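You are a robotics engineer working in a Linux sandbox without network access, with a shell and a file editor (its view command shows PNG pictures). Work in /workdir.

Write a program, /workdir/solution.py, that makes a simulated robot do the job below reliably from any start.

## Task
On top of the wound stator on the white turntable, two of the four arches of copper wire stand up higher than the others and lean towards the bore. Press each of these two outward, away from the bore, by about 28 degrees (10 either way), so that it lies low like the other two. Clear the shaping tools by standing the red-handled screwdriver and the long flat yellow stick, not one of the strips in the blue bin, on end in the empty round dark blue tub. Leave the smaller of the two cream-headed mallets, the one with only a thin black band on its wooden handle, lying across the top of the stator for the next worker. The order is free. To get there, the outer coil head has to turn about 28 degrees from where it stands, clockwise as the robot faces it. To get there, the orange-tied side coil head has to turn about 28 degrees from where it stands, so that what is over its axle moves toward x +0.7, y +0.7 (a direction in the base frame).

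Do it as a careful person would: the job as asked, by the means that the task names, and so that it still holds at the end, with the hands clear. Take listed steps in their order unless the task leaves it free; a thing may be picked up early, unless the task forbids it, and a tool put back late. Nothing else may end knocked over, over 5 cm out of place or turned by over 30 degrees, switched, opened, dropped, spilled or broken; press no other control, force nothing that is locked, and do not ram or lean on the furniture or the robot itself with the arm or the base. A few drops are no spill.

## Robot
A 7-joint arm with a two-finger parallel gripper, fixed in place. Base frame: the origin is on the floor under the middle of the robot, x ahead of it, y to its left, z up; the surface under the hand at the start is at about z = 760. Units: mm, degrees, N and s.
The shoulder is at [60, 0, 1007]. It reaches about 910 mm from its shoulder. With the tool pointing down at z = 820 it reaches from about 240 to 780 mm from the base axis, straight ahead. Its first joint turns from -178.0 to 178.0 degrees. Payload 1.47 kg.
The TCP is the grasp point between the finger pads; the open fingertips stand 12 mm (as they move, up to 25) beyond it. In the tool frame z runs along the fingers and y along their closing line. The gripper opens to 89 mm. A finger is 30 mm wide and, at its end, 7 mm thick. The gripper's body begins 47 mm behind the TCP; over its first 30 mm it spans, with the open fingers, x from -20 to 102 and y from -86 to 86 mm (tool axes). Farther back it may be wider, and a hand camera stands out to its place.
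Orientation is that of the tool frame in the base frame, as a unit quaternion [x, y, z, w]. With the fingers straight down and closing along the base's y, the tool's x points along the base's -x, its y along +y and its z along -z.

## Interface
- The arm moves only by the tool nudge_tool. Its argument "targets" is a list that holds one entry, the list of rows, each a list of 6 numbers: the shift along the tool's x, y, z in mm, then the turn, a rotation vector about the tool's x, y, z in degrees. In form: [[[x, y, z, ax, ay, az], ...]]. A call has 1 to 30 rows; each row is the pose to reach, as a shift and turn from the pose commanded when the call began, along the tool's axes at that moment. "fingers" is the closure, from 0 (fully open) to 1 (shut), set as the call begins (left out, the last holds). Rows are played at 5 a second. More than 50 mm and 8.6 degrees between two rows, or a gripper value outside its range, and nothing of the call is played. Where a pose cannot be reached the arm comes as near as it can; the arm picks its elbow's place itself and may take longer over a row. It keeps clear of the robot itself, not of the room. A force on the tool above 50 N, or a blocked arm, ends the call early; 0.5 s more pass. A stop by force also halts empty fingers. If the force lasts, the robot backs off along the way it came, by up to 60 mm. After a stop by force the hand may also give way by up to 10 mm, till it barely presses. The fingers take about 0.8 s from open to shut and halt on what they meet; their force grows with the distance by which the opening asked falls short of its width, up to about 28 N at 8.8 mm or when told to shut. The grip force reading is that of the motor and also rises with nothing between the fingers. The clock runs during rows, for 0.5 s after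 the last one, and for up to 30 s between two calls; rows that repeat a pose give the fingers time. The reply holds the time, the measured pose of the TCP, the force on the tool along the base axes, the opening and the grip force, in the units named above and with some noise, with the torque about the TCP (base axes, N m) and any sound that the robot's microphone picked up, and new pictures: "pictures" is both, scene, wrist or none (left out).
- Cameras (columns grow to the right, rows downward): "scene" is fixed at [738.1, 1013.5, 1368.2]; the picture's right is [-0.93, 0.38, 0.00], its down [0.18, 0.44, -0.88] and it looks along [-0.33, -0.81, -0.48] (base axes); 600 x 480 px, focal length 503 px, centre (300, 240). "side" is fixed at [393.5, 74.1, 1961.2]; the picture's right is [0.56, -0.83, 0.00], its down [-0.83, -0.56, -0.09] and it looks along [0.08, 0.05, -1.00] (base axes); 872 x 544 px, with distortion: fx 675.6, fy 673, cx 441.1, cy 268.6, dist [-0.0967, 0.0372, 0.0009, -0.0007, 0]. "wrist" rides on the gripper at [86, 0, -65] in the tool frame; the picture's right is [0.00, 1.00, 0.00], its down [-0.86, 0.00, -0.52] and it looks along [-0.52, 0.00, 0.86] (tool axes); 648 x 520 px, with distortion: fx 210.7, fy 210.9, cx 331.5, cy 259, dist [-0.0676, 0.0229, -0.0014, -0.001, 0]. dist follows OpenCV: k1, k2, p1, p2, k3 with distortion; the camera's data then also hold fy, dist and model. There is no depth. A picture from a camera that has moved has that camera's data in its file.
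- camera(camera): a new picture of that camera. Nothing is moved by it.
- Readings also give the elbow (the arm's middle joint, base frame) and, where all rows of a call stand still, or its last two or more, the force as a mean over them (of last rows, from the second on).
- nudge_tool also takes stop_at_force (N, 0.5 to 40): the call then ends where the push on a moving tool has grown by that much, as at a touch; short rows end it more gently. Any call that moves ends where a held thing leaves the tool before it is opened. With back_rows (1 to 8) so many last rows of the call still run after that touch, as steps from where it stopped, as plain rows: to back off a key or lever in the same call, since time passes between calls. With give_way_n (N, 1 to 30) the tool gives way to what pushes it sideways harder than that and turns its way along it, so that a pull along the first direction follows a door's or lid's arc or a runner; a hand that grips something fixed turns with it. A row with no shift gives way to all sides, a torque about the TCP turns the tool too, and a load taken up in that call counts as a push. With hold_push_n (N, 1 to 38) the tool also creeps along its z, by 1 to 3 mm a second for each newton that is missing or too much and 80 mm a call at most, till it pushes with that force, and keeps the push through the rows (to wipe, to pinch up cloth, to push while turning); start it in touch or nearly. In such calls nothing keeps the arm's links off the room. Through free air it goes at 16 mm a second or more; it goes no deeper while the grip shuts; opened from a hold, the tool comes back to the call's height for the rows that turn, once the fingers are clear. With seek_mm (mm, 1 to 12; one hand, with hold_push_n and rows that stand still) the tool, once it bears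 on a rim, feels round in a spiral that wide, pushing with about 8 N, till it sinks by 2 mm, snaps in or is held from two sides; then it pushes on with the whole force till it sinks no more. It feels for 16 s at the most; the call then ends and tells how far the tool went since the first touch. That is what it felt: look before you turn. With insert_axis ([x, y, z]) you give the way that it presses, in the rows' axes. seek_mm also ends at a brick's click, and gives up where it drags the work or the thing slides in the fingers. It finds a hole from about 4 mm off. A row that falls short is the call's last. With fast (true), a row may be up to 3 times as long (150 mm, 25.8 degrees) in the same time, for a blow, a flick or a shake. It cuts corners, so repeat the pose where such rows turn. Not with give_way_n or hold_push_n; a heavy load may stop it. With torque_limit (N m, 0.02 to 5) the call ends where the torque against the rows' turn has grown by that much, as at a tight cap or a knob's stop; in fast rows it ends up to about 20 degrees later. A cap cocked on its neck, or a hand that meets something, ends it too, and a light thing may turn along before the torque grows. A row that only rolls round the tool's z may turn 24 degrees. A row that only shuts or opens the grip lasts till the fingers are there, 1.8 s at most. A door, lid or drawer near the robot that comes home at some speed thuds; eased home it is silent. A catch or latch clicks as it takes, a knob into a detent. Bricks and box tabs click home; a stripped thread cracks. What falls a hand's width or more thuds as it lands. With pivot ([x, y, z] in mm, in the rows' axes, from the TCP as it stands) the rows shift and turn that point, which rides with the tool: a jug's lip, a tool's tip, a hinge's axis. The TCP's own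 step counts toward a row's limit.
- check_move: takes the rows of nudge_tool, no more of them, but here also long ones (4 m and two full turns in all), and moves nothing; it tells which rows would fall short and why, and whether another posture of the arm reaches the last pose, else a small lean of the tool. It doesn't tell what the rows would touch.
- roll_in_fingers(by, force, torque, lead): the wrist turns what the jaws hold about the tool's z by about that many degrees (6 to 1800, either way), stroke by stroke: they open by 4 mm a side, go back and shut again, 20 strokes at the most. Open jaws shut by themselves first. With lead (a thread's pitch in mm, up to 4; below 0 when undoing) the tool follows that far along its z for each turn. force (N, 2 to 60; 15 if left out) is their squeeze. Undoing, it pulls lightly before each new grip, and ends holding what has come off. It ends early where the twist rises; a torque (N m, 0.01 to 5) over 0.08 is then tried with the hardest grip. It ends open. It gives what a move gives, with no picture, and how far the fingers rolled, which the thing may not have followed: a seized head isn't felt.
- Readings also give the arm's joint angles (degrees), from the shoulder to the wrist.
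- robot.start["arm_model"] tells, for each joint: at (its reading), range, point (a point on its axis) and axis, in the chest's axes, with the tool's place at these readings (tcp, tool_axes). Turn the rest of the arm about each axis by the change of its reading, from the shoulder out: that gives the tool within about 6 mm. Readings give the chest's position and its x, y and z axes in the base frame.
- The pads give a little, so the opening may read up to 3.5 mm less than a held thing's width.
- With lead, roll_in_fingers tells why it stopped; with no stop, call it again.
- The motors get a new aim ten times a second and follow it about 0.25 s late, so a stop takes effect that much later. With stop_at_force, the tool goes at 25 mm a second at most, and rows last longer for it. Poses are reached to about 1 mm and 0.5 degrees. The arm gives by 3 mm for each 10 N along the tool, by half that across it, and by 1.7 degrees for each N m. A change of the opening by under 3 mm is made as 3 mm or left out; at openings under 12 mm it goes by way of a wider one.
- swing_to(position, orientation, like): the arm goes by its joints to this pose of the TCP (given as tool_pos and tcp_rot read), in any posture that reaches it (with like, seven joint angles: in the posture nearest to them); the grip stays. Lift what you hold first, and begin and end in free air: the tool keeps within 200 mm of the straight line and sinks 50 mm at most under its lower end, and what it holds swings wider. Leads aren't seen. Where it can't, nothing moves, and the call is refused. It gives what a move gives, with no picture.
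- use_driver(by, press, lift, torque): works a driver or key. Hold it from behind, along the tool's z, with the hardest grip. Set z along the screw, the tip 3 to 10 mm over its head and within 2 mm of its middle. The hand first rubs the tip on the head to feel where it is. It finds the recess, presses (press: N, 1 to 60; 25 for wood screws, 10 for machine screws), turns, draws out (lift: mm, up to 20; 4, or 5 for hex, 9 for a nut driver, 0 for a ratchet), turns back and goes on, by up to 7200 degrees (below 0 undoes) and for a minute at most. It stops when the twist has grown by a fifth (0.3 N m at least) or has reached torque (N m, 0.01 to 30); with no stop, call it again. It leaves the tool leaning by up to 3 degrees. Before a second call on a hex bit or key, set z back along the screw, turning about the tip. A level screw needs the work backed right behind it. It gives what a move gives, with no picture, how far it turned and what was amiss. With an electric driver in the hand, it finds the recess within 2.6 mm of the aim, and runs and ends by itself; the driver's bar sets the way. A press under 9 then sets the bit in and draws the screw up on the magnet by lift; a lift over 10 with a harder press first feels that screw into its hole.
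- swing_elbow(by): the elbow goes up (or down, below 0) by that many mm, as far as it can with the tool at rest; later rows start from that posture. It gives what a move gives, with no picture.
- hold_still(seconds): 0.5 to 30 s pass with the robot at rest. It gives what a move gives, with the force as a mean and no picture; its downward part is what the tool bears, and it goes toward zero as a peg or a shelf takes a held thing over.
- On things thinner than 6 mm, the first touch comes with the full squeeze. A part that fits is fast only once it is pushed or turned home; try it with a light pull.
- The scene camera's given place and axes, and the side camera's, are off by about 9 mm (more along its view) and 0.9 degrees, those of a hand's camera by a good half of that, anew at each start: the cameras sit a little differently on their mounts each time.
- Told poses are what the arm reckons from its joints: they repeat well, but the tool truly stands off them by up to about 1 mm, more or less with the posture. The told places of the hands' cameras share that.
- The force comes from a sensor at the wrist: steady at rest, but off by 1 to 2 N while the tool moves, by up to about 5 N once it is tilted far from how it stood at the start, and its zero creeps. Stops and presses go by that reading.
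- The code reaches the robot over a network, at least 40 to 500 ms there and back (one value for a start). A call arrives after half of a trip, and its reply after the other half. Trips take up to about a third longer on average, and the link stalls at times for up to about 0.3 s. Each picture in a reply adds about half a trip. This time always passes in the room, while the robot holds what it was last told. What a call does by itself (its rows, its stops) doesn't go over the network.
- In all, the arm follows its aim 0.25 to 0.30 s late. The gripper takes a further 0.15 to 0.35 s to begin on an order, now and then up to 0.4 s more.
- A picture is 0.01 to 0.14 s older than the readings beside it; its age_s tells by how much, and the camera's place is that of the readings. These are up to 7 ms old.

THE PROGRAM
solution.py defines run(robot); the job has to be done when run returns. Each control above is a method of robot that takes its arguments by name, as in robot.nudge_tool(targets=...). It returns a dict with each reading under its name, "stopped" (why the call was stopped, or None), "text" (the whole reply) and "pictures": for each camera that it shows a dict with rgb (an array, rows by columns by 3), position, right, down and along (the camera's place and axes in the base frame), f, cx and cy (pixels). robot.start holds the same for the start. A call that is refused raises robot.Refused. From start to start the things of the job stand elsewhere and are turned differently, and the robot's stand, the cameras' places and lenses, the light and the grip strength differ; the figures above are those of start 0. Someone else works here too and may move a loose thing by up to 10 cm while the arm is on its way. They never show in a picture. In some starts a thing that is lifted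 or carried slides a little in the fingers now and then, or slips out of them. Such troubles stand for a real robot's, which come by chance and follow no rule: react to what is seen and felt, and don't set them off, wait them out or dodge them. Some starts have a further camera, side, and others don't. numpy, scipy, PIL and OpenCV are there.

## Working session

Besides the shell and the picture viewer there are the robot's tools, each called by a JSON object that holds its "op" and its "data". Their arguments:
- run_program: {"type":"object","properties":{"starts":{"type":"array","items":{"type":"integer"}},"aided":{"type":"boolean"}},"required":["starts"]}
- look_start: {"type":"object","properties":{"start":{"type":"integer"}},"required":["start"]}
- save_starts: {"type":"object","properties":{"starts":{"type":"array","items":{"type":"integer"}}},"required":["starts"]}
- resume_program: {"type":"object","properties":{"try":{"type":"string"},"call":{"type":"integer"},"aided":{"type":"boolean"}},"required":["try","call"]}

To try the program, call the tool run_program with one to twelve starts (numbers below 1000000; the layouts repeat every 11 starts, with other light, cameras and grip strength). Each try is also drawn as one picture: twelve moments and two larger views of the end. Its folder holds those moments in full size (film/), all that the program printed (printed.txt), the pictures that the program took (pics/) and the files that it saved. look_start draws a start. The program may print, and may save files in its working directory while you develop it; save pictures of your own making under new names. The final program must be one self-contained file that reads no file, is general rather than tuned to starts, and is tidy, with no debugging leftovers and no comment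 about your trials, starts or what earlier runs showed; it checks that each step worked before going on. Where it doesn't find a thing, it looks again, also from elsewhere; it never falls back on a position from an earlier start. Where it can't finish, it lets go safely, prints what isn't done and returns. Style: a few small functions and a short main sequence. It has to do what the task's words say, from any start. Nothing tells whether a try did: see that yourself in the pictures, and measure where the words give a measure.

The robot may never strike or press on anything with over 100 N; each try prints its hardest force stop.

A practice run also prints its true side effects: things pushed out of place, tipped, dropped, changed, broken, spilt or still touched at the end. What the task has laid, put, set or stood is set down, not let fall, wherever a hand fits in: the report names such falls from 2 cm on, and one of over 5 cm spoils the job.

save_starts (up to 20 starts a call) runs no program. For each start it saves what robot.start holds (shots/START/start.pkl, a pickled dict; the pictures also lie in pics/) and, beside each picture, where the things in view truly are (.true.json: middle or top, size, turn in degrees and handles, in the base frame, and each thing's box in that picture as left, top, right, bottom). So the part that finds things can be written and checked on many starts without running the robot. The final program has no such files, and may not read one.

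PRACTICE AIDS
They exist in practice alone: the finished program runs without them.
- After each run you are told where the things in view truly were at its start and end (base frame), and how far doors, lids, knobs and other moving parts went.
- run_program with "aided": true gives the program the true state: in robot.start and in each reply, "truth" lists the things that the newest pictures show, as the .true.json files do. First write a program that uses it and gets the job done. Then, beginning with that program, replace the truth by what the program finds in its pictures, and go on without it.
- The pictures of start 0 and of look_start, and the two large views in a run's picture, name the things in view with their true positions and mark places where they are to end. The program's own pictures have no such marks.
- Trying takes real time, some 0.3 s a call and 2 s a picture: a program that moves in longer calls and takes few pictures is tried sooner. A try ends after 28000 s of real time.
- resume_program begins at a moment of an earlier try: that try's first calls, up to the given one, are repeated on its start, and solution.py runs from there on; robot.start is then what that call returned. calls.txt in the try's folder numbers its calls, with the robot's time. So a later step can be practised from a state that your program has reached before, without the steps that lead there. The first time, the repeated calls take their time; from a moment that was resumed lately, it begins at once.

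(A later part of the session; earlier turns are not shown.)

View /workdir/runs/050_start710/film.png

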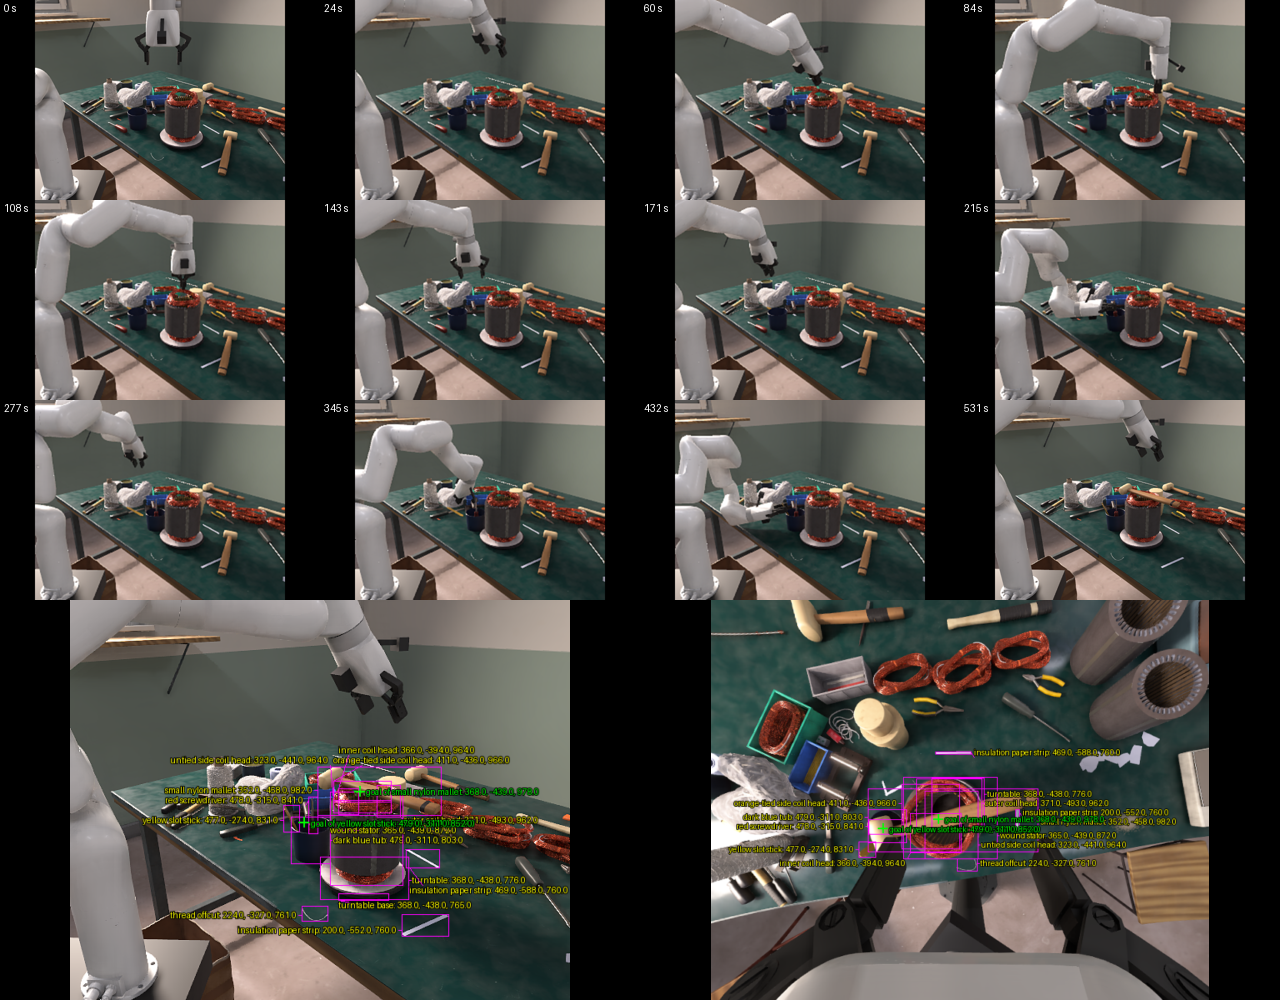

